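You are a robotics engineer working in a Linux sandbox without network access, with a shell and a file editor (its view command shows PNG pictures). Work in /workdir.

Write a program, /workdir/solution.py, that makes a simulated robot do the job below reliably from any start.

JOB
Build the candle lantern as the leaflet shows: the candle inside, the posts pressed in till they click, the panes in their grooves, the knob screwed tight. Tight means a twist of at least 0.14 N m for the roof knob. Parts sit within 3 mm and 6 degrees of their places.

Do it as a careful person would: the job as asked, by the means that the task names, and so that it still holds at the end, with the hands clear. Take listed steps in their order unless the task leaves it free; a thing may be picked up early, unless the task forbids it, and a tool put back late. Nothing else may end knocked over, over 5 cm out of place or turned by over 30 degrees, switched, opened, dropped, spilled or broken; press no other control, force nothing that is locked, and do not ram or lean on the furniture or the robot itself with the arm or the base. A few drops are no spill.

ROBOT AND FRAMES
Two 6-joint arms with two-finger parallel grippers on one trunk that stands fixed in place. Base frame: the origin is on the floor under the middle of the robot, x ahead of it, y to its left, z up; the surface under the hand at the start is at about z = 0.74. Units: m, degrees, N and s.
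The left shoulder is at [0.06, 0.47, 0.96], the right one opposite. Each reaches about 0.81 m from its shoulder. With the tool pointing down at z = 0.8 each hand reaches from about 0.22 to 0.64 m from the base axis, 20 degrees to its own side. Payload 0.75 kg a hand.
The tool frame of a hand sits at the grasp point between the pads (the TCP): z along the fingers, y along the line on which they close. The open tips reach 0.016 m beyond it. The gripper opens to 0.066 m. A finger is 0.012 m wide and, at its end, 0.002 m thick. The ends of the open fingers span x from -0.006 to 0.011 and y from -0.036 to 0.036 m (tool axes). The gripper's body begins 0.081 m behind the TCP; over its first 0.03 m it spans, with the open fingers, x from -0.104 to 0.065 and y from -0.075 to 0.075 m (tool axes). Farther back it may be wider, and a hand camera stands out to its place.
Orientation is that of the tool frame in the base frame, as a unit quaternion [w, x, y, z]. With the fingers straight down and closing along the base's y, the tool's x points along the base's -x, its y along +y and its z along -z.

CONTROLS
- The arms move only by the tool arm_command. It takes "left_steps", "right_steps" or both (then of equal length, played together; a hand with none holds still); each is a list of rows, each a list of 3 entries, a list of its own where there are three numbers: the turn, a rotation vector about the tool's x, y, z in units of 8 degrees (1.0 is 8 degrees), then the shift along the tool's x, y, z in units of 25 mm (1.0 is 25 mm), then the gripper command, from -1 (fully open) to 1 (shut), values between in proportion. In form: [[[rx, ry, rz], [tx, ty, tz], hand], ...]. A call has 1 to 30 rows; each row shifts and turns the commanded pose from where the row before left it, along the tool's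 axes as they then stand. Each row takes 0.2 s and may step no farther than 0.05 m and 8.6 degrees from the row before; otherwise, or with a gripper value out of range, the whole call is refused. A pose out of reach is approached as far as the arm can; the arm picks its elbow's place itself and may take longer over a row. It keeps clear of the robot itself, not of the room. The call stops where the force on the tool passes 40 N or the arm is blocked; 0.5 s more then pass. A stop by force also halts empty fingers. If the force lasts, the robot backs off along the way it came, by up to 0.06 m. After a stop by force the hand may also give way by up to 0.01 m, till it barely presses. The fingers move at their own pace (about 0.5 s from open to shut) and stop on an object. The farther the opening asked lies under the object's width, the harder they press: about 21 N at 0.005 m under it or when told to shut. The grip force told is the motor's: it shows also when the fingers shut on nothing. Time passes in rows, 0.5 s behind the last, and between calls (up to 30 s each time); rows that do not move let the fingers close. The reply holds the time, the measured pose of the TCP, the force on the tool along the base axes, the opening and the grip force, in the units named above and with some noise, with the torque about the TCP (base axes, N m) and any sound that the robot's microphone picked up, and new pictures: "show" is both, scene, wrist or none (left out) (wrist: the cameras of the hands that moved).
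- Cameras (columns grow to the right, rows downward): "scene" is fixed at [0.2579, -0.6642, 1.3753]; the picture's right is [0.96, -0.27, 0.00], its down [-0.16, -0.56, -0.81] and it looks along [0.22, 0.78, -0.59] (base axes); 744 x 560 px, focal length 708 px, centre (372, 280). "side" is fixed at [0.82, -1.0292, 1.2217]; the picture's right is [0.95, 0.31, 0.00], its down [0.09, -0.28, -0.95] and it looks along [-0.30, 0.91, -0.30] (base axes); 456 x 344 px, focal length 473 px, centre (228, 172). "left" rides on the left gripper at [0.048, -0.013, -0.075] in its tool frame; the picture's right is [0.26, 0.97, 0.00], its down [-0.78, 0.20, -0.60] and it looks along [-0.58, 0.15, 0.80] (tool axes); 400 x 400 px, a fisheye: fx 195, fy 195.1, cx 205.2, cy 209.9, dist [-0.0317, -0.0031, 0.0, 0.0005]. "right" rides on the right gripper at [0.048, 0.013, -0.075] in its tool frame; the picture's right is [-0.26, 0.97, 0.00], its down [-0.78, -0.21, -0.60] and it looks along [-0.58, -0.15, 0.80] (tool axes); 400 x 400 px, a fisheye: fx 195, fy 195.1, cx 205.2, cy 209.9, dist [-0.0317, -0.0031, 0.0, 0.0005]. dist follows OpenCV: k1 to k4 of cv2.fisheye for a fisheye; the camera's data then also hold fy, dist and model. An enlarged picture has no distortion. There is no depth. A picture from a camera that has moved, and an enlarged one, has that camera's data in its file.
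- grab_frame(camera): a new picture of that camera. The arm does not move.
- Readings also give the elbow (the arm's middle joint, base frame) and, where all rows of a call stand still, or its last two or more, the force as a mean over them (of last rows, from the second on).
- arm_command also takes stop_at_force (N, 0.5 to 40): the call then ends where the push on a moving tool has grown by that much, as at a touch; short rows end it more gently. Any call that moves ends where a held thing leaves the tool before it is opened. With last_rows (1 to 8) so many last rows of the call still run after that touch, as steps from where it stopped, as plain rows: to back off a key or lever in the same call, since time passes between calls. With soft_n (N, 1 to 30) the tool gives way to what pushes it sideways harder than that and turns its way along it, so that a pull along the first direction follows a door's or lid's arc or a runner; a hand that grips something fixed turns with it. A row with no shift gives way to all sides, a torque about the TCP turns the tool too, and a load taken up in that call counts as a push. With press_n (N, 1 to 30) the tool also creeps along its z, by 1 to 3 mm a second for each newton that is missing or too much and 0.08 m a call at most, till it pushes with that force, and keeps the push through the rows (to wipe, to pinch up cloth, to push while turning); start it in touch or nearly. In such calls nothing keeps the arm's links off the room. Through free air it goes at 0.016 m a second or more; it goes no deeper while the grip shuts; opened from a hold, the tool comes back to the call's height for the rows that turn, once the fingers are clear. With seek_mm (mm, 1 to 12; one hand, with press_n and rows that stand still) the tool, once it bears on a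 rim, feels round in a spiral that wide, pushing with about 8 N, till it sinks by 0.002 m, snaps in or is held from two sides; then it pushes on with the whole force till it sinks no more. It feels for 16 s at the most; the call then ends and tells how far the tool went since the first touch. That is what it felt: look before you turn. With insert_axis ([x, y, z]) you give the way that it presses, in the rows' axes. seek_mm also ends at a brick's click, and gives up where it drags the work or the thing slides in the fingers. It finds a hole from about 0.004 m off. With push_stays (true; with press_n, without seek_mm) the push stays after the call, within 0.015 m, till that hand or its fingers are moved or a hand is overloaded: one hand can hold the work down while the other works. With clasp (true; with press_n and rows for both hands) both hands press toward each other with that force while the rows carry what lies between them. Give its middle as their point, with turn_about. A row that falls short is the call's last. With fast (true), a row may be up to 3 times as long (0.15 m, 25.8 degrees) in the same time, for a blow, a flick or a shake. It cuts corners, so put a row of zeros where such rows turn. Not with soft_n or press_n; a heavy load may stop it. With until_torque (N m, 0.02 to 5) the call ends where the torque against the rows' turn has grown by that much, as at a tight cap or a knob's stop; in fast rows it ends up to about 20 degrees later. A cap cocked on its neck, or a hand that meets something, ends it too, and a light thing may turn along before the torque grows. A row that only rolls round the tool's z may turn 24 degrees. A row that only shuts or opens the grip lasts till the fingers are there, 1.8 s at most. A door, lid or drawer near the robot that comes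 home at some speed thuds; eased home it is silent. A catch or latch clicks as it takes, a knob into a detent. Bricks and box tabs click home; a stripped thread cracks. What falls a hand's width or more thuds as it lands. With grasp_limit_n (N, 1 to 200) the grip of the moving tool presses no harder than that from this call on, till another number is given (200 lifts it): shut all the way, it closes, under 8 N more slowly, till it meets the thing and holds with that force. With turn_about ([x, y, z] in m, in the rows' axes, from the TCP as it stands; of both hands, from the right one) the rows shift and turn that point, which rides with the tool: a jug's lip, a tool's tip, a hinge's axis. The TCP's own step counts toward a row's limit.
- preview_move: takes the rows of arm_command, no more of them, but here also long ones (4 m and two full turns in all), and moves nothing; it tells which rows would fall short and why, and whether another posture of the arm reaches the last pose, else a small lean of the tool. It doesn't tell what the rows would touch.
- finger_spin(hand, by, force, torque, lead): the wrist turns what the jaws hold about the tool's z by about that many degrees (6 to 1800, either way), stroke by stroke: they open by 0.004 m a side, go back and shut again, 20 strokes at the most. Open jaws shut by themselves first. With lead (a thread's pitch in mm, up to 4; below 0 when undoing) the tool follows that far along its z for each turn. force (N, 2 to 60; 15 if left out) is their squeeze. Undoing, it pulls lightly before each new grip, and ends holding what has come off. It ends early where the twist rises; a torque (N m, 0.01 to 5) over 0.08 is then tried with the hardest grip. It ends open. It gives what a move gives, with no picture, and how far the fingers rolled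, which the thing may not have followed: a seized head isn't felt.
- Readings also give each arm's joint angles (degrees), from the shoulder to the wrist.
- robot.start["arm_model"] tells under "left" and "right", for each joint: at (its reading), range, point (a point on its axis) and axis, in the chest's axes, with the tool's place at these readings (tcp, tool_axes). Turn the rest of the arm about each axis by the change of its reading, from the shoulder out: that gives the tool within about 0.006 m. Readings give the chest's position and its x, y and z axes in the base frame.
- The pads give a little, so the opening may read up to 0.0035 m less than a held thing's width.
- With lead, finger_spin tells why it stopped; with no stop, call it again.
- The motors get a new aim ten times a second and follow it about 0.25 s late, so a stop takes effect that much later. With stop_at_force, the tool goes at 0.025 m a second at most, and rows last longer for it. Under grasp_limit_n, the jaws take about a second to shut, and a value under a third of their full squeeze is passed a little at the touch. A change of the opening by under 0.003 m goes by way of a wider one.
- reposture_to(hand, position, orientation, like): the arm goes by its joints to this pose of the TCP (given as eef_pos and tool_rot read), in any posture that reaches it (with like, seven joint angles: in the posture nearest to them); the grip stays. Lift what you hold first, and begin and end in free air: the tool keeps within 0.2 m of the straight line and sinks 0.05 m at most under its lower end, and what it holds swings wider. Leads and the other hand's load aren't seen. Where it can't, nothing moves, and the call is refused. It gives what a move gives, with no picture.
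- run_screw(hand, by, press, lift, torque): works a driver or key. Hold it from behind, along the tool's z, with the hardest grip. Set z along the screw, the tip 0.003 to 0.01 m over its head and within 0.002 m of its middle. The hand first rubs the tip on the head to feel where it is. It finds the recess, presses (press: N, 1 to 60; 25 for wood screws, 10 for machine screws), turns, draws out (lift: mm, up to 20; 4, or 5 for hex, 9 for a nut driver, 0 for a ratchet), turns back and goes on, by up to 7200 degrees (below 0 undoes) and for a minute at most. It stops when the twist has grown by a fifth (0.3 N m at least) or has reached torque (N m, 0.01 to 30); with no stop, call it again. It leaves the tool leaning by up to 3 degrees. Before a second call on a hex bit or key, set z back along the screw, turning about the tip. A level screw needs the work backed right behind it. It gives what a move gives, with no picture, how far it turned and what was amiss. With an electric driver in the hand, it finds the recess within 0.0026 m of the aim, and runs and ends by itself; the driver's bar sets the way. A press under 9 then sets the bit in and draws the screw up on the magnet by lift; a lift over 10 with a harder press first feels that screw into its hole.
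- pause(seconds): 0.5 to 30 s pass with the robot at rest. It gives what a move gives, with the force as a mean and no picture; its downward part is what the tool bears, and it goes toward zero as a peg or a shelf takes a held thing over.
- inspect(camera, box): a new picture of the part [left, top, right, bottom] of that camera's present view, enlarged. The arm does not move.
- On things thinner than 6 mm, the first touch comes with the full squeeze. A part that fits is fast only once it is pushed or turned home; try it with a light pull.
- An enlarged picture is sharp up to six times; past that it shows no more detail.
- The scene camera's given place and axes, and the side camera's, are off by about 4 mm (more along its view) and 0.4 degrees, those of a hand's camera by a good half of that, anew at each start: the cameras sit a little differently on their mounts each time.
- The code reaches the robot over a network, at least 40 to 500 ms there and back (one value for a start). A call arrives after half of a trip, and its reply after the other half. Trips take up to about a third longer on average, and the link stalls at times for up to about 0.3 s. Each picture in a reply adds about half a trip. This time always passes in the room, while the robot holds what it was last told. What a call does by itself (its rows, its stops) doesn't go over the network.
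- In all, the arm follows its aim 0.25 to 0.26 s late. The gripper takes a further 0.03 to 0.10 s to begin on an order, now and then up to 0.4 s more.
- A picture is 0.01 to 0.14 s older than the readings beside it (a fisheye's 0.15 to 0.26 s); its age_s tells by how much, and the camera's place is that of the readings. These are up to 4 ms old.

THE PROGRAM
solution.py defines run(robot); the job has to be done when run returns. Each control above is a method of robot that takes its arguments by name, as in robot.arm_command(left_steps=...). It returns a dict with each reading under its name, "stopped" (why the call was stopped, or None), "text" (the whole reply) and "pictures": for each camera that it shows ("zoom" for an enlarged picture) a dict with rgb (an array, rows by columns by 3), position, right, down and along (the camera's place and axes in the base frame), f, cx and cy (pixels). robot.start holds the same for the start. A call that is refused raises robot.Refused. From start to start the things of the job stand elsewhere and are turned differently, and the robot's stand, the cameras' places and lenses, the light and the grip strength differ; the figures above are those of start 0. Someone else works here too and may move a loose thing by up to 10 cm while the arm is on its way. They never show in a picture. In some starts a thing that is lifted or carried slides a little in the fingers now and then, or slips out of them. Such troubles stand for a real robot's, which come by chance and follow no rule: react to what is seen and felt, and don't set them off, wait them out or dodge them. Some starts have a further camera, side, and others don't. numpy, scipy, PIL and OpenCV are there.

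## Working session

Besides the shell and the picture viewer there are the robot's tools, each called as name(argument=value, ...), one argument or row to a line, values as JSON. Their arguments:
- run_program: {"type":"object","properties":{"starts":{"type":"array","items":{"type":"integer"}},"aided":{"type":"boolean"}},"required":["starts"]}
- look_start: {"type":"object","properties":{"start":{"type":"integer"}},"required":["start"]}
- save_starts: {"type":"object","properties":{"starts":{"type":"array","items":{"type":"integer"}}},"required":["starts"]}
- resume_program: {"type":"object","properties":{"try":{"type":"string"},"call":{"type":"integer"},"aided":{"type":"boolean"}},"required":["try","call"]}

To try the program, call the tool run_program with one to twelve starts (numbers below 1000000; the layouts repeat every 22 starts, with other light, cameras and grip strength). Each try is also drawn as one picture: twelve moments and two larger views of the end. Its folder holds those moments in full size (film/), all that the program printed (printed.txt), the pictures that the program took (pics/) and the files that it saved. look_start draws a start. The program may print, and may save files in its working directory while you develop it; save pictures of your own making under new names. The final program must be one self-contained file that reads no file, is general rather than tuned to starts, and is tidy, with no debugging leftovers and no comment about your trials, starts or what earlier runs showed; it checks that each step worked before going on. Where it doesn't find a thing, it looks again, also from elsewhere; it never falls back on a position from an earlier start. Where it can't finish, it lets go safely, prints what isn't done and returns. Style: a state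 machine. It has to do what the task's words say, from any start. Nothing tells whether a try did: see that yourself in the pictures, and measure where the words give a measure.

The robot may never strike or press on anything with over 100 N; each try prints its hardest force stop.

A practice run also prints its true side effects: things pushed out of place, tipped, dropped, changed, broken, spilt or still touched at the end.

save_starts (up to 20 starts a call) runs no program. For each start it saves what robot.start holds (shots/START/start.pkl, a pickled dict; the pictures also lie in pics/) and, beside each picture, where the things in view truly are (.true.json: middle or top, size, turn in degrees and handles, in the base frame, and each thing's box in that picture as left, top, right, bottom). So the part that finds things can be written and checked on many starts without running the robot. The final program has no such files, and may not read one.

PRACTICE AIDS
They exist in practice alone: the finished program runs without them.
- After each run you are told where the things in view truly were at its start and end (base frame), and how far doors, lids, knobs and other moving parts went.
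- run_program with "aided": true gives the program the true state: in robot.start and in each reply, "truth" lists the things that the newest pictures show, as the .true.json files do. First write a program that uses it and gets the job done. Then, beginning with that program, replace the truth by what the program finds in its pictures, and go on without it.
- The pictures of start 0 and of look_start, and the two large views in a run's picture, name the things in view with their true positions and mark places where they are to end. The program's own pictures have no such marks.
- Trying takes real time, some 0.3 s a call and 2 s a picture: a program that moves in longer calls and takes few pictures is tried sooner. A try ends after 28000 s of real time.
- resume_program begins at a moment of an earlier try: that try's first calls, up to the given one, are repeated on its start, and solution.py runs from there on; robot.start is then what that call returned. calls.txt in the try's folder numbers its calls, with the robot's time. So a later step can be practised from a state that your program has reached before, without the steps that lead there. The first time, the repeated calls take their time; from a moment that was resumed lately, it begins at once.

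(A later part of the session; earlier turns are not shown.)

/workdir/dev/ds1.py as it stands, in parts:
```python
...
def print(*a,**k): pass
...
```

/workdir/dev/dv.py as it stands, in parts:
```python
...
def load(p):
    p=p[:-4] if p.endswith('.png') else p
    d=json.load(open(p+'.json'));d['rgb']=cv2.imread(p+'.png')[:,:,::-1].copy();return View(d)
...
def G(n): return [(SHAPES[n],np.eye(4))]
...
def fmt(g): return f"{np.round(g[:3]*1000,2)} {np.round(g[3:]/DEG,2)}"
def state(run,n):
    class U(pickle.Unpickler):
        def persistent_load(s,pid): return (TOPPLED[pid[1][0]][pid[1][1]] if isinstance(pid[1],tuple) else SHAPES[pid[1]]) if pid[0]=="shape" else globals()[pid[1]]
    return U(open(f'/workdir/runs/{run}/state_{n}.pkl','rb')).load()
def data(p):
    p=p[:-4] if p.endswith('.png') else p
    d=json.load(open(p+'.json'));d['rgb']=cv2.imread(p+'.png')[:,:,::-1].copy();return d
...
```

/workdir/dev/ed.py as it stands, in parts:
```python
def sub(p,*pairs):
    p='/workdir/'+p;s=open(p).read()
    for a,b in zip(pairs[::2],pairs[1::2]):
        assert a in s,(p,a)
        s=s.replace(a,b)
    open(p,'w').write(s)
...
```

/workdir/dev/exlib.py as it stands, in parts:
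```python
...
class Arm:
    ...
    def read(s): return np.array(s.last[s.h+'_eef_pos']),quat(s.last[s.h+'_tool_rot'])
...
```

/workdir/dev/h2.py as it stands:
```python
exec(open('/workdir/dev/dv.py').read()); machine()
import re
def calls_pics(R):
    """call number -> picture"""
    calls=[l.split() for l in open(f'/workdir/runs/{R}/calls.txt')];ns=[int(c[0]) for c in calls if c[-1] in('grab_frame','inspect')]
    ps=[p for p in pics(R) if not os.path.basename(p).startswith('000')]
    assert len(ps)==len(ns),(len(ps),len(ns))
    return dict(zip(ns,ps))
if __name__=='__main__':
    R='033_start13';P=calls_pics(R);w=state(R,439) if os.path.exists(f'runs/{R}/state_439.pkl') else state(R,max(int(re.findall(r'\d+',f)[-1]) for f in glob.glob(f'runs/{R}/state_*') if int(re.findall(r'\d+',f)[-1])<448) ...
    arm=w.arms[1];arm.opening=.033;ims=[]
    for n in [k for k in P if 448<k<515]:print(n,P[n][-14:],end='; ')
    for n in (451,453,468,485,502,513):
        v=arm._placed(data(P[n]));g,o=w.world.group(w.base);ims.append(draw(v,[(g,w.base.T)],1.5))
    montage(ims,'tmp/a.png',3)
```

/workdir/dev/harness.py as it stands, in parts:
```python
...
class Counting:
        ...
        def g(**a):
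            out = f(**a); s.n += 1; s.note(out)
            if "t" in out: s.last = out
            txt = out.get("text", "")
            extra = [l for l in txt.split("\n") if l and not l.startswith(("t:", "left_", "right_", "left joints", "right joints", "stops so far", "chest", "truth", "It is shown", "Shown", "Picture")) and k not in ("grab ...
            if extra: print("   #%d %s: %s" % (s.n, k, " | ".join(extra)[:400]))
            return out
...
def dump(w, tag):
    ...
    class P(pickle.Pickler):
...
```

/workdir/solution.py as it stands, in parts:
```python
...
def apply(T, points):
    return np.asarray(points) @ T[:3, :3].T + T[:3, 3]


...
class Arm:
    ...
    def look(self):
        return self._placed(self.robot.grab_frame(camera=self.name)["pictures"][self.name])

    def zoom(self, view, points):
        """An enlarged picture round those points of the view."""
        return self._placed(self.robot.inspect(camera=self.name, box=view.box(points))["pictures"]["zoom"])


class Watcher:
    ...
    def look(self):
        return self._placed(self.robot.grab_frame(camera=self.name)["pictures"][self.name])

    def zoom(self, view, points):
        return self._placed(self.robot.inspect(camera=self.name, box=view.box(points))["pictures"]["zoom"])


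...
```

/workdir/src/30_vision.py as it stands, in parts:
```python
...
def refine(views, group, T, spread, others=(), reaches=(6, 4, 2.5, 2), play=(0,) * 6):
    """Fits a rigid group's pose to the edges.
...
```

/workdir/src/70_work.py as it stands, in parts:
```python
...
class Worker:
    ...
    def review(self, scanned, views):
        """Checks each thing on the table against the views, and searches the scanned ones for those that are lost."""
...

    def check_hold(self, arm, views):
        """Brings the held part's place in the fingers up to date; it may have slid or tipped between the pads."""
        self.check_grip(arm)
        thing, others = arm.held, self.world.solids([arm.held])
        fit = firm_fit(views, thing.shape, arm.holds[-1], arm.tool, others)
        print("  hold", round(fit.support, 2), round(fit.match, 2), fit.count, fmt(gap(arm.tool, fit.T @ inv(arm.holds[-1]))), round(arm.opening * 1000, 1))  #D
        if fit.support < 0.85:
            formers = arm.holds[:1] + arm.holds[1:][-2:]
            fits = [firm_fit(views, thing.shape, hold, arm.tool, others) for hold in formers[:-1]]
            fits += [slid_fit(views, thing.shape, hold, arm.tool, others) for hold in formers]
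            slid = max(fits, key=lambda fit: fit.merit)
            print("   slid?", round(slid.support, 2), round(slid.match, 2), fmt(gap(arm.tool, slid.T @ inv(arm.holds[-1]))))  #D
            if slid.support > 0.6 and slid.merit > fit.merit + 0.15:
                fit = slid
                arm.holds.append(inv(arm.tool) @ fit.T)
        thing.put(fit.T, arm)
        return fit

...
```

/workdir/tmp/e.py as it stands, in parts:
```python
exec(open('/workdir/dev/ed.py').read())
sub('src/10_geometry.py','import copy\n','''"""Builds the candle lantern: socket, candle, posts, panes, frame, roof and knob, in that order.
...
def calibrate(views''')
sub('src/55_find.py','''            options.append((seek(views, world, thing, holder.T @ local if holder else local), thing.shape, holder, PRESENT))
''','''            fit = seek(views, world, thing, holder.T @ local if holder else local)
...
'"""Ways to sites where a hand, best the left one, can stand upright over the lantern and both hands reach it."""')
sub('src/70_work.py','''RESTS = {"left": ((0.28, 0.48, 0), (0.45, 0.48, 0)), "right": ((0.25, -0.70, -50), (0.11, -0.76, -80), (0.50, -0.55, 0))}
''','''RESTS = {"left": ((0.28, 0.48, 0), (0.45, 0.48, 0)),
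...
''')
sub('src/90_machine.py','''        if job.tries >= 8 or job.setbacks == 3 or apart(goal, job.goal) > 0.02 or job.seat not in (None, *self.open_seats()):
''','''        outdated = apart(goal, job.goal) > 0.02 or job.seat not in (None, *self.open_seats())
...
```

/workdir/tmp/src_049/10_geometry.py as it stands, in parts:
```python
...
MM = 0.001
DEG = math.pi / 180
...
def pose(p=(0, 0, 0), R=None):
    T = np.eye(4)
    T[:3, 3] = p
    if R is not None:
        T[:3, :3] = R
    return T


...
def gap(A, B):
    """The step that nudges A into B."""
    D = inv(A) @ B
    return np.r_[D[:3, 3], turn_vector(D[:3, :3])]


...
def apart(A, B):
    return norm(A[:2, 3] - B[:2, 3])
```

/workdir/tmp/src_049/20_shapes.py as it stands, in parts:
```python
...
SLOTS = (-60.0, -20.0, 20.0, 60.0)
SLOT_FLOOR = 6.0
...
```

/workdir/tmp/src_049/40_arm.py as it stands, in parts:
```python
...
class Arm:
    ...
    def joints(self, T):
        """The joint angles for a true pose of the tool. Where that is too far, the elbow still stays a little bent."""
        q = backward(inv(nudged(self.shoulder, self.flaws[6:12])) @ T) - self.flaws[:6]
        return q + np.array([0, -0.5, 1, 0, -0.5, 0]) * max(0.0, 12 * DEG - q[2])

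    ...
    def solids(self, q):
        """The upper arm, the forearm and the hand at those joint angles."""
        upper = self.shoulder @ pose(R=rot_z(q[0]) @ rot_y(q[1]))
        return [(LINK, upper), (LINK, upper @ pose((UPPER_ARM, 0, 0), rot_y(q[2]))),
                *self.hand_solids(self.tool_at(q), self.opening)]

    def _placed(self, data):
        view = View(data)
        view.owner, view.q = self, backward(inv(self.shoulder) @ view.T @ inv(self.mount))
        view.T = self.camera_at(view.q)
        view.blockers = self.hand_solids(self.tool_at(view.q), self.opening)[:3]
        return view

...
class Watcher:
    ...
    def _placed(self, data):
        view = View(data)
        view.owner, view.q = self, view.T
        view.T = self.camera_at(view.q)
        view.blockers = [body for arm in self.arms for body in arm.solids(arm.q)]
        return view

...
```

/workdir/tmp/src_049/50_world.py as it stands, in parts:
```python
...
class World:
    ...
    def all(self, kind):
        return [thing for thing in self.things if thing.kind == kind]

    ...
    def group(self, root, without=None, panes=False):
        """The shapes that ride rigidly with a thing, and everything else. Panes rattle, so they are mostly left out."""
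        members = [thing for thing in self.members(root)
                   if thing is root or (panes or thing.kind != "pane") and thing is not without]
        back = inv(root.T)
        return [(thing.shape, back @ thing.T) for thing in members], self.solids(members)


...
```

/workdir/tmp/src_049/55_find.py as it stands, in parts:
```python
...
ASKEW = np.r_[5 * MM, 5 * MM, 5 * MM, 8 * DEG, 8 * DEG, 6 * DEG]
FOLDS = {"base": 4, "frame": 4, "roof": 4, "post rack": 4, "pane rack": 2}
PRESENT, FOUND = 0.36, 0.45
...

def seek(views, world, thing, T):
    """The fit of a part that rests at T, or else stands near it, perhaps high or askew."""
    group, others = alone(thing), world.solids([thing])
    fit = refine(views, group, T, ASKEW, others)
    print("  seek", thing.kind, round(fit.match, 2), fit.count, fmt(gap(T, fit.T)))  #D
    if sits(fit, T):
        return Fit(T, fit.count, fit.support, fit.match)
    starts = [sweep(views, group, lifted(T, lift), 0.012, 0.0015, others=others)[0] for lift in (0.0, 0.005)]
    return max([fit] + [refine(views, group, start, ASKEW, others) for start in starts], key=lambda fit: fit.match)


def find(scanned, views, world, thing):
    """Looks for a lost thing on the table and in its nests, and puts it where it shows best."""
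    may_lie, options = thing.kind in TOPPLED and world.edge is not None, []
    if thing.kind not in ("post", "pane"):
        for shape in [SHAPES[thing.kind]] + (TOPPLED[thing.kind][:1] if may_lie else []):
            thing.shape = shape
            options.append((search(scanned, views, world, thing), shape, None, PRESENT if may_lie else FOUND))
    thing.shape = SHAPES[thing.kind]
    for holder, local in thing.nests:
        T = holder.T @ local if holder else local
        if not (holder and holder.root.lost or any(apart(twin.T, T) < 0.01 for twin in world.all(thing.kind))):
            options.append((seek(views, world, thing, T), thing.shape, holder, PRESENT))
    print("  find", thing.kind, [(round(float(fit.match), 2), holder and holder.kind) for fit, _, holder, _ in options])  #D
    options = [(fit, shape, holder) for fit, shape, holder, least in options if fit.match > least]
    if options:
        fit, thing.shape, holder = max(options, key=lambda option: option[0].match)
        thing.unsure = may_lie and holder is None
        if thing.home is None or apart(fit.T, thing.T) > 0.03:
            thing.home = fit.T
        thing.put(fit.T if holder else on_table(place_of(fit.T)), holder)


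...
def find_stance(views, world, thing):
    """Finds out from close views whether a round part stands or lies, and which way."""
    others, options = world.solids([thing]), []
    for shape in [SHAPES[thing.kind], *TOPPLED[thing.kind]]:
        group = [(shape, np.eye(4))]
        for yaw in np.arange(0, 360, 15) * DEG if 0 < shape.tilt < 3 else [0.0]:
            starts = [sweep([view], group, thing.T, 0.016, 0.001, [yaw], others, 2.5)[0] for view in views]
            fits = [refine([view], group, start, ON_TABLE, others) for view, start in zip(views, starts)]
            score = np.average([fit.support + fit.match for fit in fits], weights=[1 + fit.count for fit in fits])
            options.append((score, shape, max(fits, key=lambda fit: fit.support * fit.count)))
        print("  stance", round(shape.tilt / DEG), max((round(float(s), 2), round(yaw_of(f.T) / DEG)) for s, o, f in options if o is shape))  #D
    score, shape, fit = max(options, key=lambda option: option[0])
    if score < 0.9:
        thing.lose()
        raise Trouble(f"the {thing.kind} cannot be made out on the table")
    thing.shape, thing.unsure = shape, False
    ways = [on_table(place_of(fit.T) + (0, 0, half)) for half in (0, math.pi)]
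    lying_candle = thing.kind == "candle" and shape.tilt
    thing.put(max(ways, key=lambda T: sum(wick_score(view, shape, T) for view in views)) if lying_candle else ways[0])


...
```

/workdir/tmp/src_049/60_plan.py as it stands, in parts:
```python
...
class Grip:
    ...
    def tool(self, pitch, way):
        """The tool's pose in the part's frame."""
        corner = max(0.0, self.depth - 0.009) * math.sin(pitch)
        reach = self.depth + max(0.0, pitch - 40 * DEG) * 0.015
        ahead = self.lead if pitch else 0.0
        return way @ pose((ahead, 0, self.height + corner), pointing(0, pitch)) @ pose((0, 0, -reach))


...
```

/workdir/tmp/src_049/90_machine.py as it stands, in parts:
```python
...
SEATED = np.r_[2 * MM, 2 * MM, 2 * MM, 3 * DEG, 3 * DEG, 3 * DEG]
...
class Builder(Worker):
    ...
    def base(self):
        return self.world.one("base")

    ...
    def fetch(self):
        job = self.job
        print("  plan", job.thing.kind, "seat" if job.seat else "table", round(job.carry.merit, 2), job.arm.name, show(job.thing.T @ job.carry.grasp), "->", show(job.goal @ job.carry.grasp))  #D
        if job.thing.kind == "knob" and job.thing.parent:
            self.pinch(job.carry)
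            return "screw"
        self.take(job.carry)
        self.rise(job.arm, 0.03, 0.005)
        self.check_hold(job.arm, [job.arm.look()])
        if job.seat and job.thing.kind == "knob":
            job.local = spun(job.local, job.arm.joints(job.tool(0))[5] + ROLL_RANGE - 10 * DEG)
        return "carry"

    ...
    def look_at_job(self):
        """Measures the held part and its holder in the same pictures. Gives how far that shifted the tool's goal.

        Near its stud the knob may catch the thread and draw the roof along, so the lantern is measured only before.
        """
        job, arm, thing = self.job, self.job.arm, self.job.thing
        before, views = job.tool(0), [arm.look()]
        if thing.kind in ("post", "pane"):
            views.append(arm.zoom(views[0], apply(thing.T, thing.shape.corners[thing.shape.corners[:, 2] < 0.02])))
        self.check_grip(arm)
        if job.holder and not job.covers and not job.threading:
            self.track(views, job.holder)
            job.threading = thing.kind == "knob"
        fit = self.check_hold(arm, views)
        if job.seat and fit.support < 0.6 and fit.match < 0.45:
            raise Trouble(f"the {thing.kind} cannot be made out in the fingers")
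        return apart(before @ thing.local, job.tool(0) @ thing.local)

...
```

```bash
cd /workdir && grep -H -B14 "held thing left" runs/0[34]*/log.txt | grep "plan \|held thing left" | cut -c1-150 | tail -30; cat > dev/n1.py <<'EOF'
exec(open('/workdir/dev/h2.py').read().split("if __name__")[0])
import io,contextlib,multiprocessing as mp
cv2.setNumThreads(1)
def one(R):
    """pane fits in all look_round views (recover / inspect states)"""
    out=[];log=open(f'runs/{R}/log.txt').read();P=calls_pics(R)
    marks=[(m.group(2),int(m.group(1))) for m in re.finditer(r'== state (\d+) (\w+)',log)]
    allc=sorted([int(m.group(1)) for m in re.finditer(r'#(\d+) t=',log)]+[n for _,n in marks]+[10**6])
    insp=[(int(m.group(1))) for m in re.finditer(r'-- inspect #(\d+)',log)]
    for n in sorted({n for s,n in marks if s=='recover'}|set(insp)):
        if not os.path.exists(f'runs/{R}/state_{n}.pkl'): continue
        w=state(R,n);end=min(c for c in allc if c>n);vs=[]
        if any(a.held for a in w.arms): continue
        for c in P:
            if n<c<=end:
                d=data(P[c]);b=os.path.basename(P[c])
                if 'left' in b or 'right' in b:
                    a=w.arms['right' in b];vs.append(a._placed(d))
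                elif 'zoom' in b:
                    for a in w.arms: a.q=a.joints(w.rests[a])
                    vs.append(w.scene._placed(d))
        if len(vs)<4: continue
        with contextlib.redirect_stdout(io.StringIO()): w.review(vs[::2],vs)
        rack=w.world.one('pane rack');rows=[]
        places=[('seat',s.part,w.base.T@s.local) for s in w.seats if s.kind=='pane']
        for y in SLOTS:
            T=rack.T@pose((0,y*MM,SLOT_FLOOR*MM));places.append(('rack',next((p for p in w.world.all('pane') if p.parent is rack and apart(p.T,T)<.01),None),T))
        for name,part,T in places:
            if name=='seat' and any(s.part is None for s in w.seats if s.kind=='post'): continue
            f=refine(vs,G('pane'),T,ASKEW,w.world.solids([part]));g=refine(vs,G('pane'),T,SEATED,w.world.solids([part]))
            rows.append((R,n,name,part is not None,f.support,f.match,f.count,gap(T,f.T),g.support,g.match,w.seats[-2].part is not None))
        out+=rows
    return out
if __name__=='__main__':
    Rs=[os.path.basename(r) for r in sorted(glob.glob('runs/04[689]_*')) if os.path.exists(r+'/log.txt')]
    with mp.Pool(2) as p: O=sum(p.map(one,Rs,1),[])
    pickle.dump(O,open('tmp/nests.pkl','wb'))
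    for name in ('rack','seat'):
        for full in (True,False):
            X=[o for o in O if o[2]==name and o[3]==full]
            if X: print(name,full,len(X),'support',np.percentile([o[4] for o in X],[0,5,25,50,75,95,100]).round(2),'match',np.percentile([o[5] for o in X],[0,5,25,50,75,95,100]).round(2),'merit',np.percentile([o[4]+o[5] for o in X],[0,5,25,50,75,95,100]).round(2))
EOF
time python3 dev/n1.py
```

```text
runs/034_start51/log.txt-  plan socket table 0.91 right [287.1 -65.6 764.8] yaw 55.1 lean [5.7 8.2] -> [564.3 -237.2 764.8] yaw 15.1 lean [9.6 2.6]
runs/034_start51/log.txt:   #57 arm_command: stopped in row 10 (right hand): the held thing left the tool; the commanded pose is now the measured one
runs/034_start51/log.txt:fetch: the right arm stopped in row 10 (right hand): the held thing left the tool; the commanded pose is now the measured one
runs/036_start74/log.txt-  plan frame seat 0.79 right [503.6 -211.8 758.5] yaw 65.5 lean [ 8.1 17.8] -> [406.4 12.8 884.5] yaw -2.8 lean [19.6 -1. ]
runs/036_start74/log.txt:   #348 arm_command: stopped in row 1 (right hand): the held thing left the tool; the commanded pose is now the measured one
runs/036_start74/log.txt:recover: the right arm stopped in row 1 (right hand): the held thing left the tool; the commanded pose is now the measured on
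runs/037_start70/log.txt-  plan roof seat 0.81 right [586.9 -170.0 793.5] yaw 48.2 lean [13.1 14.6] -> [359.1 59.4 924.5] yaw 45.4 lean [13.8 13.9]
runs/037_start70/log.txt:   #381 arm_command: heard: thud | stopped in row 10 (right hand): the held thing left the tool; the commanded pose is now th
runs/037_start70/log.txt:carry: the right arm stopped in row 10 (right hand): the held thing left the tool; the commanded pose is now the measured one
runs/037_start76/log.txt-  plan candle table 1.0 left [357.4 51.4 779.0] yaw 90.0 lean [0. 0.] -> [463.7 319.7 779.0] yaw 0.0 lean [0. 0.]
runs/037_start76/log.txt:   #72 arm_command: stopped in row 8 (left hand): the held thing left the tool; the commanded pose is now the measured one
runs/037_start76/log.txt:carry: the left arm stopped in row 8 (left hand): the held thing left the tool; the commanded pose is now the measured one
runs/037_start76/log.txt-  plan roof seat 0.65 right [604.8 -124.4 792.9] yaw 41.8 lean [21.4 19.1] -> [394.1 76.5 923.9] yaw 55.0 lean [16.4 23.5]
runs/037_start76/log.txt:   #478 arm_command: stopped in row 9 (right hand): the held thing left the tool; the commanded pose is now the measured one
runs/037_start76/log.txt:carry: the right arm stopped in row 9 (right hand): the held thing left the tool; the commanded pose is now the measured one
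runs/037_start76/log.txt-  plan knob table 0.89 right [332.2 -243.5 762.5] yaw 0.0 lean [0. 0.] -> [277.5 -26.5 762.5] yaw -90.0 lean [0. 0.]
runs/037_start76/log.txt:   #539 arm_command: stopped in row 9 (right hand): the held thing left the tool; the commanded pose is now the measured one
runs/037_start76/log.txt:fetch: the right arm stopped in row 9 (right hand): the held thing left the tool; the commanded pose is now the measured one
runs/046_start110/log.txt-  plan knob table 0.54 left [556.6 73.6 762.0] yaw -31.6 lean [ 16.7 -10.3] -> [587.8 293.1 762.0] yaw 8.4 lean [19.4  2.9]
runs/046_start110/log.txt:   #501 arm_command: stopped in row 9 (left hand): the held thing left the tool; the commanded pose is now the measured one
runs/046_start110/log.txt:carry: the left arm stopped in row 9 (left hand): the held thing left the tool; the commanded pose is now the measured one
runs/046_start131/log.txt-  plan frame table 0.99 right [405.9 -106.2 758.5] yaw 116.6 lean [0. 0.] -> [485.5 -161.5 758.5] yaw 0.0 lean [0. 0.]
runs/046_start131/log.txt:   #73 arm_command: stopped in row 25 (right hand): the held thing left the tool; the commanded pose is now the measured one
runs/046_start131/log.txt:carry: the right arm stopped in row 25 (right hand): the held thing left the tool; the commanded pose is now the measured on
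runs/048_start236/log.txt-  plan socket table 0.87 right [353.8 -5.7 764.8] yaw 56.0 lean [5.6 8.2] -> [321.2 -136.6 764.8] yaw -4.0 lean [ 9.9 -0.7]
runs/048_start236/log.txt:   #90 arm_command: stopped in row 16 (right hand): the held thing left the tool; the commanded pose is now the measured one
runs/048_start236/log.txt:carry: the right arm stopped in row 16 (right hand): the held thing left the tool; the commanded pose is now the measured on
runs/049_start245/log.txt-  plan frame seat 0.9 right [404.3 -99.8 758.7] yaw 74.9 lean [2.6 9.6] -> [306.2 67.2 884.7] yaw 78.7 lean [1.9 9.8]
runs/049_start245/log.txt:   #698 arm_command: stopped in row 9 (right hand): the held thing left the tool; the commanded pose is now the measured one
runs/049_start245/log.txt:carry: the right arm stopped in row 9 (right hand): the held thing left the tool; the commanded pose is now the measured one
rack True 59 support [0.46 0.79 0.84 0.87 0.89 0.93 0.95] match [0.24 0.46 0.53 0.57 0.6  0.67 0.72] merit [0.75 1.32 1.39 1.43 1.49 1.56 1.66]
rack False 201 support [0.21 0.26 0.31 0.35 0.39 0.47 0.59] match [0.05 0.1  0.13 0.15 0.18 0.22 0.44] merit [0.33 0.37 0.43 0.5  0.58 0.69 0.94]
seat True 194 support [0.   0.   0.82 0.98 1.   1.   1.  ] match [0.   0.   0.42 0.5  0.61 0.71 0.76] merit [0.   0.   1.25 1.46 1.6  1.7  1.76]
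seat False 18 support [0.52 0.54 0.59 0.62 0.67 0.71 0.72] match [0.18 0.18 0.22 0.27 0.3  0.33 0.33] merit [0.75 0.76 0.85 0.89 0.92 0.98 1.01]
real	1m16.840s
user	2m28.698s
sys	0m0.848s
```

```bash
cd /workdir && python3 - <<'EOF'
exec(open('/workdir/dev/dv.py').read())
O=pickle.load(open('tmp/nests.pkl','rb'))
for o in O:
    if (o[3] and o[4]+o[5]<1.3) or (not o[3] and o[4]+o[5]>.9): print(o[:4],'%.2f/%.2f'%o[4:6],o[6],fmt(o[7]),'seated %.2f/%.2f'%o[8:10],o[10])
X=np.array([o[7] for o in O if o[3] and o[2]=='rack' and o[4]>.7]);print((np.abs(X).max(0)/np.r_[[MM]*3,[DEG]*3]).round(1))
X=np.array([o[7] for o in O if o[3] and o[2]=='seat' and o[4]>.7]);print((np.abs(X).max(0)/np.r_[[MM]*3,[DEG]*3]).round(1))
EOF
```

```text
('046_start110', 696, 'seat', True) 0.00/0.00 0 [ 0.05 -1.43 -2.48] [-0.09 -1.79  0.69] seated 0.00/0.00 True
('046_start111', 608, 'seat', True) 0.00/0.00 0 [-1.04 -3.74 -5.39] [-0.37 -0.78 -0.74] seated 0.00/0.00 True
('046_start115', 578, 'seat', True) 0.00/0.00 0 [-0.04  1.66 -0.92] [ 0.06 -0.47  0.44] seated 0.00/0.00 True
('046_start117', 660, 'seat', True) 0.00/0.00 0 [-0.    1.04 -0.53] [ 0.04 -0.65 -0.08] seated 0.00/0.00 True
('046_start121', 540, 'seat', True) 0.82/0.45 110 [ 2.16 -2.18  0.29] [-3.59  9.3  -5.81] seated 0.94/0.45 True
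('046_start122', 507, 'seat', True) 0.55/0.18 118 [-5.7  -1.01 -1.54] [-0.84 23.16 -6.34] seated 0.94/0.50 True
('048_start224', 341, 'seat', True) 0.86/0.39 474 [1.71 0.38 0.83] [ 0.28 -0.95 -0.71] seated 0.87/0.39 False
('048_start224', 341, 'seat', True) 0.85/0.38 342 [-0.58 -0.74  0.42] [-0.18  0.05 -2.11] seated 0.83/0.39 False
('048_start233', 545, 'seat', False) 0.64/0.33 540 [-7.97 -5.66  2.09] [-3.38  5.14  0.93] seated 0.60/0.31 False
('048_start233', 545, 'seat', False) 0.68/0.24 397 [-2.92 -3.14 -3.23] [-3.5   0.97  2.79] seated 0.67/0.22 False
('048_start233', 545, 'seat', False) 0.62/0.30 549 [1.93 6.03 1.5 ] [ 3.65 -1.96 -2.17] seated 0.60/0.29 False
('048_start233', 545, 'seat', False) 0.71/0.23 721 [ 5.3  -6.1   1.38] [-2.09 -4.21 -4.78] seated 0.67/0.24 False
('048_start233', 545, 'rack', True) 0.55/0.24 572 [-0.22  4.93  2.53] [ 1.35 -0.26  1.9 ] seated 0.54/0.24 False
('048_start233', 657, 'seat', False) 0.72/0.29 338 [-8.67 -1.47 -1.16] [0.67 4.44 6.69] seated 0.56/0.21 False
('048_start233', 657, 'seat', True) 0.76/0.46 443 [0.29 0.71 0.46] [0.32 0.13 0.17] seated 0.75/0.47 False
('048_start233', 657, 'seat', True) 0.80/0.46 572 [-1.35 -0.18  1.35] [ 0.19  1.37 -0.11] seated 0.80/0.45 False
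('048_start234', 622, 'seat', True) 0.00/0.00 0 [-0.04 -2.22 -1.5 ] [-0.1  -0.22 -0.5 ] seated 1.00/0.61 True
('048_start234', 622, 'seat', True) 0.00/0.00 0 [-0.01 -2.46 -3.33] [-0.22 -3.52  2.5 ] seated 0.00/0.00 True
('048_start235', 636, 'seat', True) 0.00/0.00 0 [ 1.47 -2.2  -0.71] [-2.76 -0.89  2.9 ] seated 1.00/0.49 True
('048_start236', 668, 'seat', True) 0.83/0.46 58 [ 0.08 -1.25  3.19] [-0.21  0.97  0.88] seated 0.84/0.47 True
('048_start239', 460, 'seat', True) 0.71/0.53 286 [-1.52 -0.53 -1.17] [-0.13 -0.4   0.92] seated 0.72/0.53 False
('048_start239', 460, 'seat', True) 0.87/0.38 411 [2.08 0.34 1.67] [ 0.06 -1.43 -0.59] seated 0.84/0.37 False
('048_start239', 460, 'seat', True) 0.85/0.41 289 [ 2.62 -1.01  1.8 ] [-1.73 -1.23  0.2 ] seated 0.86/0.43 False
('048_start241', 462, 'seat', True) 0.80/0.38 439 [ 3.38 -0.11  1.33] [-0.35 -1.95  1.27] seated 0.81/0.41 False
('048_start241', 462, 'seat', True) 0.68/0.43 470 [-1.42 -0.49  1.47] [-0.34  0.32 -0.93] seated 0.59/0.43 False
('048_start241', 462, 'seat', True) 0.79/0.50 628 [-2.    0.46  1.98] [-0.06  1.7  -0.39] seated 0.80/0.50 False
('048_start241', 462, 'seat', True) 0.79/0.42 472 [-0.16  0.8   0.89] [0.42 0.65 0.76] seated 0.78/0.42 False
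('048_start241', 483, 'seat', True) 0.69/0.38 507 [ 4.78 -0.03  1.2 ] [ 0.5  -4.28 -0.04] seated 0.67/0.38 False
('048_start241', 483, 'seat', True) 0.63/0.38 519 [-0.92 -0.93  0.89] [-0.11  0.51  0.47] seated 0.63/0.39 False
('048_start241', 483, 'seat', True) 0.75/0.46 537 [1.64 0.55 0.96] [ 0.12 -0.94 -1.22] seated 0.76/0.46 False
('048_start241', 483, 'seat', True) 0.84/0.44 509 [1.8  0.52 0.19] [0.61 0.35 0.2 ] seated 0.83/0.43 False
('048_start241', 505, 'seat', True) 0.81/0.42 737 [ 1.34 -0.16  1.74] [-0.36 -0.8   0.78] seated 0.80/0.43 False
('048_start241', 505, 'seat', True) 0.76/0.41 501 [-1.37  0.31  0.8 ] [0.58 0.34 0.43] seated 0.77/0.43 False
('048_start241', 505, 'seat', True) 0.78/0.43 673 [-0.43  1.16  0.92] [0.6  1.13 0.86] seated 0.77/0.43 False
('048_start241', 526, 'seat', True) 0.70/0.40 357 [4.08 0.09 1.22] [ 0.44 -2.74 -0.83] seated 0.63/0.41 False
('048_start241', 526, 'seat', True) 0.74/0.48 366 [-2.34 -1.78  0.11] [-0.9   1.15 -0.76] seated 0.75/0.46 False
('048_start241', 526, 'seat', True) 0.76/0.52 623 [-2.07  0.38  1.49] [-0.04  1.28 -0.44] seated 0.75/0.52 False
('048_start241', 526, 'seat', True) 0.78/0.46 343 [2.8  0.43 0.35] [ 0.51 -0.09  0.25] seated 0.75/0.47 False
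('048_start241', 549, 'seat', True) 0.76/0.39 627 [2.75 0.03 0.89] [-0.1  -2.52  0.82] seated 0.75/0.39 False
('048_start241', 549, 'seat', True) 0.82/0.38 511 [-0.95  0.76  0.36] [1.05 0.5  0.52] seated 0.82/0.38 False
('048_start241', 549, 'seat', True) 0.79/0.42 591 [-1.08  1.22  0.74] [0.55 0.15 0.35] seated 0.82/0.43 False
('048_start241', 571, 'seat', True) 0.77/0.40 575 [3.61 0.2  0.61] [ 0.08 -1.6  -0.24] seated 0.80/0.41 False
('048_start241', 571, 'seat', True) 0.71/0.46 533 [-2.91 -1.33  0.61] [-0.72  1.66 -1.51] seated 0.73/0.46 False
('048_start241', 571, 'seat', True) 0.72/0.50 787 [1.59 0.23 0.83] [-0.09 -1.84  0.29] seated 0.73/0.50 False
('048_start241', 571, 'seat', True) 0.73/0.45 580 [-0.16  0.63  0.57] [0.57 0.58 0.32] seated 0.74/0.45 False
('049_start233', 515, 'seat', True) 0.00/0.00 0 [-0.01  0.08 -0.81] [0.06 1.03 0.27] seated 0.00/0.00 True
('049_start241', 157, 'rack', True) 0.77/0.43 873 [-0.63  0.09 -0.6 ] [ 1.39  0.29 -0.68] seated 0.71/0.43 False
('049_start241', 664, 'seat', True) 0.00/0.00 0 [-0.01  1.07 -0.28] [0.02 0.16 0.75] seated 1.00/0.53 True
('049_start245', 439, 'seat', True) 0.82/0.47 613 [-0.41  0.31  1.98] [-0.25 -0.01 -0.86] seated 0.84/0.49 False
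('049_start245', 439, 'seat', True) 0.81/0.38 469 [ 0.03 -0.03  1.36] [ 0.15 -0.19  0.02] seated 0.82/0.38 False
('049_start245', 439, 'rack', True) 0.46/0.29 972 [  0.97  -0.99 -14.27] [ 3.18 -5.61 -2.78] seated 0.46/0.29 False
('049_start245', 458, 'seat', False) 0.62/0.29 358 [-3.34 -2.37 -0.11] [-0.58  1.99  0.47] seated 0.65/0.37 False
('049_start245', 458, 'seat', True) 0.67/0.49 608 [-0.57  0.25  2.02] [-0.25  0.15 -0.4 ] seated 0.67/0.49 False
('049_start245', 458, 'seat', True) 0.81/0.44 543 [ 0.53 -0.16  0.62] [ 0.38 -0.49 -0.24] seated 0.81/0.44 False
('049_start245', 489, 'seat', False) 0.64/0.33 401 [ 3.63 -1.02 -4.18] [-0.25 -1.45 -2.57] seated 0.59/0.33 False
('049_start245', 489, 'seat', True) 0.81/0.48 674 [0.12 0.01 2.12] [-0.39  0.05  0.05] seated 0.82/0.48 False
('049_start245', 489, 'seat', True) 0.78/0.44 650 [1.91 0.69 1.32] [ 0.39 -0.12  0.04] seated 0.77/0.44 False
('049_start245', 517, 'seat', True) 0.67/0.49 495 [-0.32  0.21  2.31] [-0.5   0.24 -0.  ] seated 0.68/0.49 False
('049_start245', 517, 'seat', True) 0.82/0.42 357 [ 0.43 -0.34  0.98] [ 0.25 -0.57 -0.44] seated 0.82/0.42 False
('049_start245', 517, 'rack', False) 0.53/0.40 466 [ 1.09  1.31 -0.5 ] [ 5.2  -2.22 -0.7 ] seated 0.51/0.40 False
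('049_start245', 574, 'seat', True) 0.69/0.50 703 [1.29 0.04 2.23] [-0.62 -1.11  0.71] seated 0.71/0.50 False
('049_start245', 574, 'seat', True) 0.75/0.39 602 [ 0.07 -0.24  1.08] [ 0.12 -0.23  0.24] seated 0.74/0.39 False
('049_start245', 631, 'seat', True) 0.86/0.39 378 [ 0.01 -1.15 -0.23] [-0.11 -0.31 -0.01] seated 0.86/0.39 False
('049_start245', 631, 'seat', True) 0.82/0.37 539 [0.32 0.22 0.87] [ 0.24  0.16 -0.18] seated 0.85/0.36 False
('049_start245', 886, 'seat', True) 0.61/0.24 70 [0.25 5.9  1.87] [-0.13  0.18 -0.55] seated 0.56/0.25 True
('049_start245', 886, 'seat', True) 0.00/0.00 0 [ 0.    0.88 -0.99] [ 0.07 -1.57 -0.22] seated 0.00/0.00 True
('049_start247', 360, 'seat', True) 0.72/0.45 567 [-1.61  0.79  1.38] [0.04 1.2  0.43] seated 0.72/0.45 False
('049_start247', 360, 'seat', True) 0.87/0.42 533 [1.21 1.46 0.09] [ 0.7  -0.26 -0.44] seated 0.87/0.42 False
('049_start248', 571, 'seat', True) 0.00/0.00 0 [ 0.08 -3.7  -2.13] [-0.15  2.9   1.65] seated 0.97/0.34 True
('049_start248', 571, 'seat', True) 0.00/0.00 0 [-0.    1.4  -0.86] [ 0.06 -0.36 -0.09] seated 0.00/0.00 True
('049_start254', 545, 'seat', True) 0.54/0.19 105 [-4.55 -1.35 -1.23] [ 1.03 18.3  -4.05] seated 0.97/0.51 True
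[2.5 2.8 3.7 4.5 1.6 0.9]
[5.7 2.6 6.  7.7 9.3 9.1]
```

```bash
cd /workdir && python3 - <<'EOF'
exec(open('/workdir/dev/ed.py').read())
sub('src/55_find.py','''FOLDS = {''','''IN_SLOT = np.r_[6 * MM, 4 * MM, 12 * MM, 7 * DEG, 6 * DEG, 4 * DEG]
FOLDS = {''','''def seek(views''','''def slotted(fit, T):
    """Whether the fit clearly shows a pane in the slot or grooves at T; other straight edges can look much like one."""
    return fit.merit > 1.1 and (np.abs(gap(T, fit.T)) < IN_SLOT).all()


def seek(views''','''            options.append((seek(views, world, thing, T), thing.shape, holder, PRESENT))
''','''            fit = seek(views, world, thing, T)
            options += [(fit, thing.shape, holder, PRESENT)] if thing.kind != "pane" or slotted(fit, T) else []
''','''np.average([fit.support + fit.match for fit in fits]''','''np.average([fit.merit for fit in fits]''')
sub('src/70_work.py','''    def check_hold(self''','''    def hold_views(self, arm):
        """The hand's picture of the part that it holds; of a long one also the far end enlarged."""
        thing, view = arm.held, arm.look()
        if thing.kind not in ("post", "pane"):
            return [view]
        return [view, arm.zoom(view, apply(thing.T, thing.shape.corners[thing.shape.corners[:, 2] < 0.02]))]

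    def check_hold(self''')
sub('src/90_machine.py','''self.check_hold(job.arm, [job.arm.look()])''','''self.check_hold(job.arm, self.hold_views(job.arm))''',
'''        before, views = job.tool(0), [arm.look()]
        if thing.kind in ("post", "pane"):
            views.append(arm.zoom(views[0], apply(thing.T, thing.shape.corners[thing.shape.corners[:, 2] < 0.02])))
''','''        before, views = job.tool(0), self.hold_views(arm)
''')
EOF
cat build.py; cat dev/y2.py; python3 build.py dev/y2.py && python3 -c "import ast;ast.parse(open('/workdir/solution.py').read())"; grep -n "def on_table\|TABLE =" src/*.py; sed -n 140,400p src/60_plan.py
```

```text
"""build.py [experiment.py [run_dir call]] : writes solution.py"""
import glob,sys,base64
s=''.join(open(f).read() for f in sorted(glob.glob('/workdir/src/*.py')))
if len(sys.argv)>1:
    s+=open('/workdir/dev/harness.py').read()
    if len(sys.argv)>2:
        s+="import base64\nSTATE=base64.b64decode(%r)\nCALL=%s\n"%(base64.b64encode(open(f'/workdir/runs/{sys.argv[2]}/state_{sys.argv[3]}.pkl','rb').read()),sys.argv[3])
    else: s+="STATE=None\nCALL=0\n"
    s+=open(sys.argv[1]).read()
if len(sys.argv)==1: s=''.join(l for l in s.splitlines(True) if not l.rstrip().endswith('#D'))
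compile(s,'solution.py','exec')
open('/workdir/solution.py','w').write(s)

src/10_geometry.py:20:TABLE = 0.74
src/50_world.py:90:def on_table(place):
src/55_find.py:5:ON_TABLE = np.r_[0.01, 0.01, 0.3 * MM, 0.1 * DEG, 0.1 * DEG, 6 * DEG]
    needed = min(ample, 0.9 * max(room(start), 0.01), 0.9 * max(room(goal), 0.01))
    best = None
    for height in np.arange(min(start[2, 3], goal[2, 3]), 1.13, 0.025):
        up, down = (within_reach(arm, lifted(T, max(0.0, height - T[2, 3])), EASE) for T in (start, goal))
        first, last = arm.joints(up), arm.joints(down)
        count = 1 + int(max(norm(up[:3, 3] - down[:3, 3]) / pace, np.abs(last - first).max() / (4 * pace)))
        shares = (1 - np.cos(np.linspace(0, math.pi, count + 3)[1:])) / 4 + np.linspace(0, 0.5, count + 3)[1:]
        over = [first + (last - first) * share for share in shares]
        spare = 1.0
        for q, share in zip(over, shares):
            far = min(share, 1 - share) * norm(up[:3, 3] - down[:3, 3])
            spare = min(spare, room(arm.tool_at(q)) - min(ample, needed + 0.3 * far))
            if spare < (best[0] if best else -1.0):
                break
        else:
            best = (spare, arm.line(start, up, pace) + over + arm.line(down, goal, 0.6 * pace))
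            if spare >= 0:
                break
    return best[1] if best else arm.line(start, goal, 0.6 * pace)


# ---------------------------------------------------------------- laying out the work

SHOULDERS = np.array([[0.06, 0.47], [0.06, -0.47]])
UPRIGHT_REACH = 0.551
RACK_SHIFT, RACK_TURN = 0.037, 21 * DEG
ASIDE_COSTS = {"socket": 1.0, "candle": 1.2, "knob": 0.7, "frame": 2.2, "roof": 3.5}
HAUL_COST, RIGHT_HAND_COST, BARRED = 1.3, 3.0, 100.0


class Haul:
    """A way (x, y, yaw) on which to drag a thing over the table, and the parts that stand on it."""

    def __init__(self, thing, way, blockers, cost):
        self.thing, self.way, self.blockers, self.cost = thing, way, blockers, cost
        self.stays = np.allclose(way[0], way[-1])
        self.goal = on_table(way[-1])
        self.carry = None


def footprint(thing):
    return apply(thing.T, np.vstack([thing.shape.points[::4], thing.shape.corners]))[:, :2]


def gaps(places, shape, thing):
    if np.linalg.norm(places[..., :2] - thing.T[:2, 3], axis=-1).min() > shape.radius + thing.shape.radius + 0.04:
        return np.full(places.shape[:-1], 0.04)
    return box_distances(places, shape, footprint(thing)).min(-1)


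def edge_spare(world, places, shape):
    """How far the shape at each place keeps from the table's near edge."""
    hx, hy, _ = shape.corners.max(0)
    return places[..., 0] - hx * np.abs(np.cos(places[..., 2])) - hy * np.abs(np.sin(places[..., 2])) - world.edge


def wrist_distance(centres, yaws):
    """How far from the left shoulder the wrist is when a pane that stands so is held with a fair lean."""
    lean = 0.085 * np.stack([np.cos(yaws), np.sin(yaws)], axis=-1)
    return np.minimum(*(np.linalg.norm(centres + side * lean - SHOULDERS[0], axis=-1) for side in (-1, 1)))


def reach_cost(spare, ample):
    return np.maximum(ample - spare, 0) / 0.016 + np.maximum(0.004 - spare, 0) / 0.002


def site_costs(world, places, leeway=0.0):
    """How hard it is for the arms to build with the base at each place."""
    xy, yaw = places[..., :2], places[..., 2]
    left, right = (np.linalg.norm(xy - shoulder, axis=-1) for shoulder in SHOULDERS)
    spare = [UPRIGHT_REACH - np.minimum(left, right), 0.695 - right, edge_spare(world, places, SHAPES["base"]) + 0.024]
    for a in yaw + np.arange(4).reshape(-1, *[1] * yaw.ndim) * math.pi / 2:
        spare.append(0.57 - wrist_distance(xy + POST_SPAN * MM * np.stack([np.sin(a), -np.cos(a)], axis=-1), a))
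    return reach_cost(np.min(spare, axis=0) + leeway, 0.028) + RIGHT_HAND_COST * (left > UPRIGHT_REACH + leeway)


def ranked_hauls(world, thing, ends, bows, costs, room):
    """The cheapest hauls along bowed ways to those ends. The first end is where the thing stands."""
    start = place_of(thing.T)
    share = np.linspace(0, 1, 9)[:, None, None]
    across = (ends - start)[:, [1, 0, 2]] * (1, -1, 0) * bows[:, None]
    ways = (start + (ends - start) * share + across * 4 * share * (1 - share)).transpose(1, 0, 2)
    moves = np.arange(len(ends)) > 0
    costs = costs + moves * (HAUL_COST + np.abs(bows) + 3 * np.linalg.norm((ends - start) * (1, 1, 0.1), axis=1))
    costs += BARRED * (moves & (np.linalg.norm((ends - start) * (1, 1, 0.09), axis=1) < 0.016))
    blocked = {}
    for other in world.roots():
        if other is not thing:
            near = gaps(ways, thing.shape, other)
            blocked[other] = moves & ((near.min(1) < np.minimum(0.012, near[:, 0] - 0.002)) | (near[:, -1] < room))
            costs += np.where(blocked[other], ASIDE_COSTS.get(other.kind, BARRED),
                              moves * np.maximum(2.2 * room - near[:, -1], 0) * 15)
    return [Haul(thing, ways[k], [other for other in blocked if blocked[other][k]], costs[k])
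            for k in np.argsort(costs)[:30] if k == 0 or costs[k] < BARRED]


def base_hauls(world):
    """Ways to sites where a hand, best the left one, can stand upright over the lantern and both hands reach it."""
    base = world.one("base")
    start = place_of(base.T)
    grid = np.array(np.meshgrid(np.arange(0.31, 0.48, 0.01), np.arange(-0.09, 0.16, 0.01),
                                start[2] + np.arange(-45, 46, 15) * DEG, np.arange(-0.3, 0.31, 0.15))).reshape(4, -1).T
    costs = site_costs(world, grid[:, :3])
    easy = (costs < 1) | ((costs >= RIGHT_HAND_COST) & (costs < RIGHT_HAND_COST + 1))
    grid = np.vstack([np.r_[start, 0], grid[easy]])
    costs = site_costs(world, grid[:, :3], leeway=0.007 * (np.arange(len(grid)) == 0))
    return ranked_hauls(world, base, grid[:, :3], grid[:, 3], costs, 0.017)


def rack_ends(world, rack, shifts, turns):
    """Where the rack stands, and places that it may take: those so shifted and turned from its home."""
    start, home = place_of(rack.T), place_of(rack.home)
    ends = np.array([(x, y, turn_) for x, y in shifts for turn_ in turns]) + home
    ends[:, 2] = start[2] + wrap(ends[:, 2] - start[2])
    return np.vstack([start, ends[edge_spare(world, ends, rack.shape) > -0.012]]), home


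def pane_rack_hauls(world):
    """Ways that bring the farthest pane in the rack within the left arm's reach."""
    rack = world.one("pane rack")
    steps = np.arange(-0.036, 0.037, 0.006)
    ends, home = rack_ends(world, rack, [(x, y) for x in steps for y in steps if math.hypot(x, y) < RACK_SHIFT],
                           np.linspace(-RACK_TURN, RACK_TURN, 15))
    across = np.stack([-np.sin(ends[:, 2]), np.cos(ends[:, 2])], axis=-1)
    spare = np.min([np.ones(len(ends))] + [0.592 - wrist_distance(ends[:, :2] + across * pane.local[1, 3], ends[:, 2])
                                           for pane in world.children(rack)], axis=0)
    strays = np.square(np.c_[ends[:, :2] - home[:2], wrap(ends[:, 2] - home[2])] / (RACK_SHIFT, RACK_SHIFT, RACK_TURN))
    costs = reach_cost(spare, 0.024) + 0.3 * strays.sum(1)
    return ranked_hauls(world, rack, ends, np.zeros(len(ends)), costs, 0.005)


def post_rack_hauls(world):
    """Shifts of the post rack, ranked by how well they make room for the base and the pane rack."""
    rack, base = world.one("post rack"), world.one("base")
    if apart(rack.T, rack.home) > RACK_SHIFT / 2:
        return []
    shifts = [RACK_SHIFT * np.array([math.cos(a), math.sin(a)]) for a in np.arange(12) * math.pi / 6]
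    ends, _ = rack_ends(world, rack, shifts, [0.0])
    hauls = ranked_hauls(world, rack, ends, np.zeros(len(ends)), np.zeros(len(ends)), 0.008)
    before, least = (rack.T, base.T), math.inf
    for haul in hauls:
        if haul.cost + HAUL_COST < least:
            rack.put(haul.goal)
            site = base_hauls(world)[0]
            base.put(site.goal)
            haul.cost += site.cost + pane_rack_hauls(world)[0].cost
            least = min(least, haul.cost)
            rack.put(before[0])
            base.put(before[1])
        else:
            haul.cost = math.inf
    return sorted(hauls, key=lambda haul: haul.cost)


def pull_share(arm, way):
    """How much of the way leads toward the shoulder. The soft arm pulls far better than it pushes sideways."""
    steps = np.diff(way[:, :2], axis=0)
    inward = sum(step @ unit(arm.shoulder[:2, 3] - place) for step, place in zip(steps, way[:, :2]))
    return inward / max(0.05, np.linalg.norm(steps, axis=1).sum())


def plan_haul(world, arms, hauls):
    """The first of the hauls for which a hand finds a good hold; None if staying is better."""
    for haul in hauls:
        if haul.stays:
            break
        thing = haul.thing
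        move = haul.goal @ inv(thing.T)
        carries = [plan_carry(world, [arm], handle, [move @ handle.T], beside=haul.blockers, drag=True)
                   for arm in arms for handle in ([thing] if thing.kind == "base" else world.children(thing))]
        haul.carry = max((carry for carry in carries if carry and carry.merit > 0.15), default=None,
                         key=lambda carry: carry.merit + (thing.kind == "base") * 1.5 * pull_share(carry.arm, haul.way))
        if haul.carry:
            return haul
    return None


def free_spots(world, thing, kept=None):
    """Poses on bare table with finger room for the thing, off the way of a haul that is to be kept free."""
    half = thing.shape.corners[:, :2].max()
    places = np.array(np.meshgrid(np.arange(world.edge + 0.012 + half, 0.64, 0.02), np.arange(half - 0.26, 0.45, 0.02),
                                  [yaw_of(thing.T)])).reshape(3, -1).T
    others = [other for other in world.roots() if other is not thing]
    free = np.all([gaps(places, thing.shape, other) > 0.02 for other in others], axis=0)
    free &= box_distances(places, thing.shape, world.clutter).min(-1, initial=1.0) > 0.025
    ways = [(other.shape, place_of(other.T)[None]) for other in others]
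    for shape, way in ways + ([(kept.thing.shape, kept.way)] if kept else []):
        free &= box_distances(way, shape, places).min(0) > half + 0.03
    return [on_table(place) for place in places[free]]


def plan_relay(world, arms, thing, spots):
    """A carry to one of the spots, the earlier in the list the better."""
    best = None
    for arm in arms:
        near = [T for T in spots if apart(T, arm.shoulder) < 0.68]
        for first in range(0, min(len(near), 60), 6):
            carry = plan_carry(world, [arm], thing, near[first:first + 6])
            if carry and (best is None or carry.merit > best.merit + 0.05):
                best = carry
            if carry and carry.merit > 0.5 - first / 60:
                break
    return best


def awkwardness(arms, T, site, room):
    """How far a spot lies out of easy reach, too near to the table's edge, or within that room round the site."""
    far = min(apart(T, arm.shoulder) for arm in arms)
    return max(0.0, far - 0.56) + max(0.0, room - apart(T, site)) + max(0.0, 0.29 - T[0, 3])


def plan_aside(world, arms, thing, kept):
    """A carry out of the way of a haul, to a free spot nearby from which the thing can be taken again later."""
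    site = kept.goal if kept.thing.kind == "base" else world.one("base").T
    room = 0.0 if thing.kind in ("socket", "candle") else 0.18
    spots = free_spots(world, thing, kept)
    spots.sort(key=lambda T: apart(T, thing.T) + 3 * awkwardness(arms, T, site, room))
    return plan_relay(world, arms, thing, spots)


def plan_handover(world, arms, thing, taker):
    """A carry to a free spot where the taker gets a better hold of the thing."""
    base = world.one("base")
    spots = sorted((T for T in free_spots(world, thing) if apart(T, thing.T) > 0.03),
                   key=lambda T: apart(T, thing.T) + 3 * max(0.0, 0.17 - apart(T, base.T)))
    for reach in (0.56, 0.67):
        carry = plan_relay(world, arms, thing, [T for T in spots if 0.25 < apart(T, taker.shoulder) < reach])
        if carry:
            return carry
    return None


def plan_righting(world, arms, thing):
    """A carry that turns a toppled part about the line of the pads and lets it go where it will come to stand.

    One that stands on its head is laid on its side first; one that lies awkwardly is first laid down elsewhere.
    """
    grip, obstacles, site, tilt = GRIPS[thing.kind], world.solids([thing]), world.one("base").T, thing.shape.tilt
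    pinch, rest = apply(thing.shape.stance, (0, 0, grip.height)), math.pi / 2 * (tilt > 2)
    spots = sorted(free_spots(world, thing), key=lambda T: apart(T, thing.T) + 3 * awkwardness(arms, T, site, 0.17))
    best = Carry(0.01, thing, grip, None, None, None, None)
    for (left, liking), arm, lean, roll in itertools.product(
            ((rest, 1.0), (rest + 10 * DEG, 0.9), (rest + 20 * DEG, 0.6), (tilt, 0.1)),
            arms, np.arange(-40, 51, 10) * DEG, (0, math.pi)):
        grasp = pose(pinch, pointing(0, -lean) @ rot_z(roll)) @ pose((0, 0, -max(grip.depth + 0.002, 0.020 - pinch[2])))
        take = abs(tilt - lean - left) < 52 * DEG and best_stance(arm, [thing.T @ grasp], 0.03, grip.opening, obstacles)
        stance = SHAPES[thing.kind].toppled(left).stance @ inv(thing.shape.stance)
        near = [T for T in spots if take and (left < 0.5 or 0.3 < apart(T, arm.shoulder) < 0.5)]
        for first in range(0, len(near), 20):
            share = liking * (1 - first / 300) * 0.75 ** thing.failures.count((arm, lean))
            ends = [upright(*T[:3, 3], arm.heading_to(T[:3, 3]) + way * DEG) @ stance
                    for T in near[first:first + 20:2] for way in (0, -25, 25, -50, 50)]
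            if take[0] * share <= best.merit:
                break
            leave = best_stance(arm, [end @ grasp for end in ends], 0.02, grip.opening, obstacles, best.merit / share)
            if leave:
                best = Carry(min(take[0], leave[0]) * share, thing, grip, arm, lean, grasp, ends[leave[1]])
    return best if best.arm else None
```

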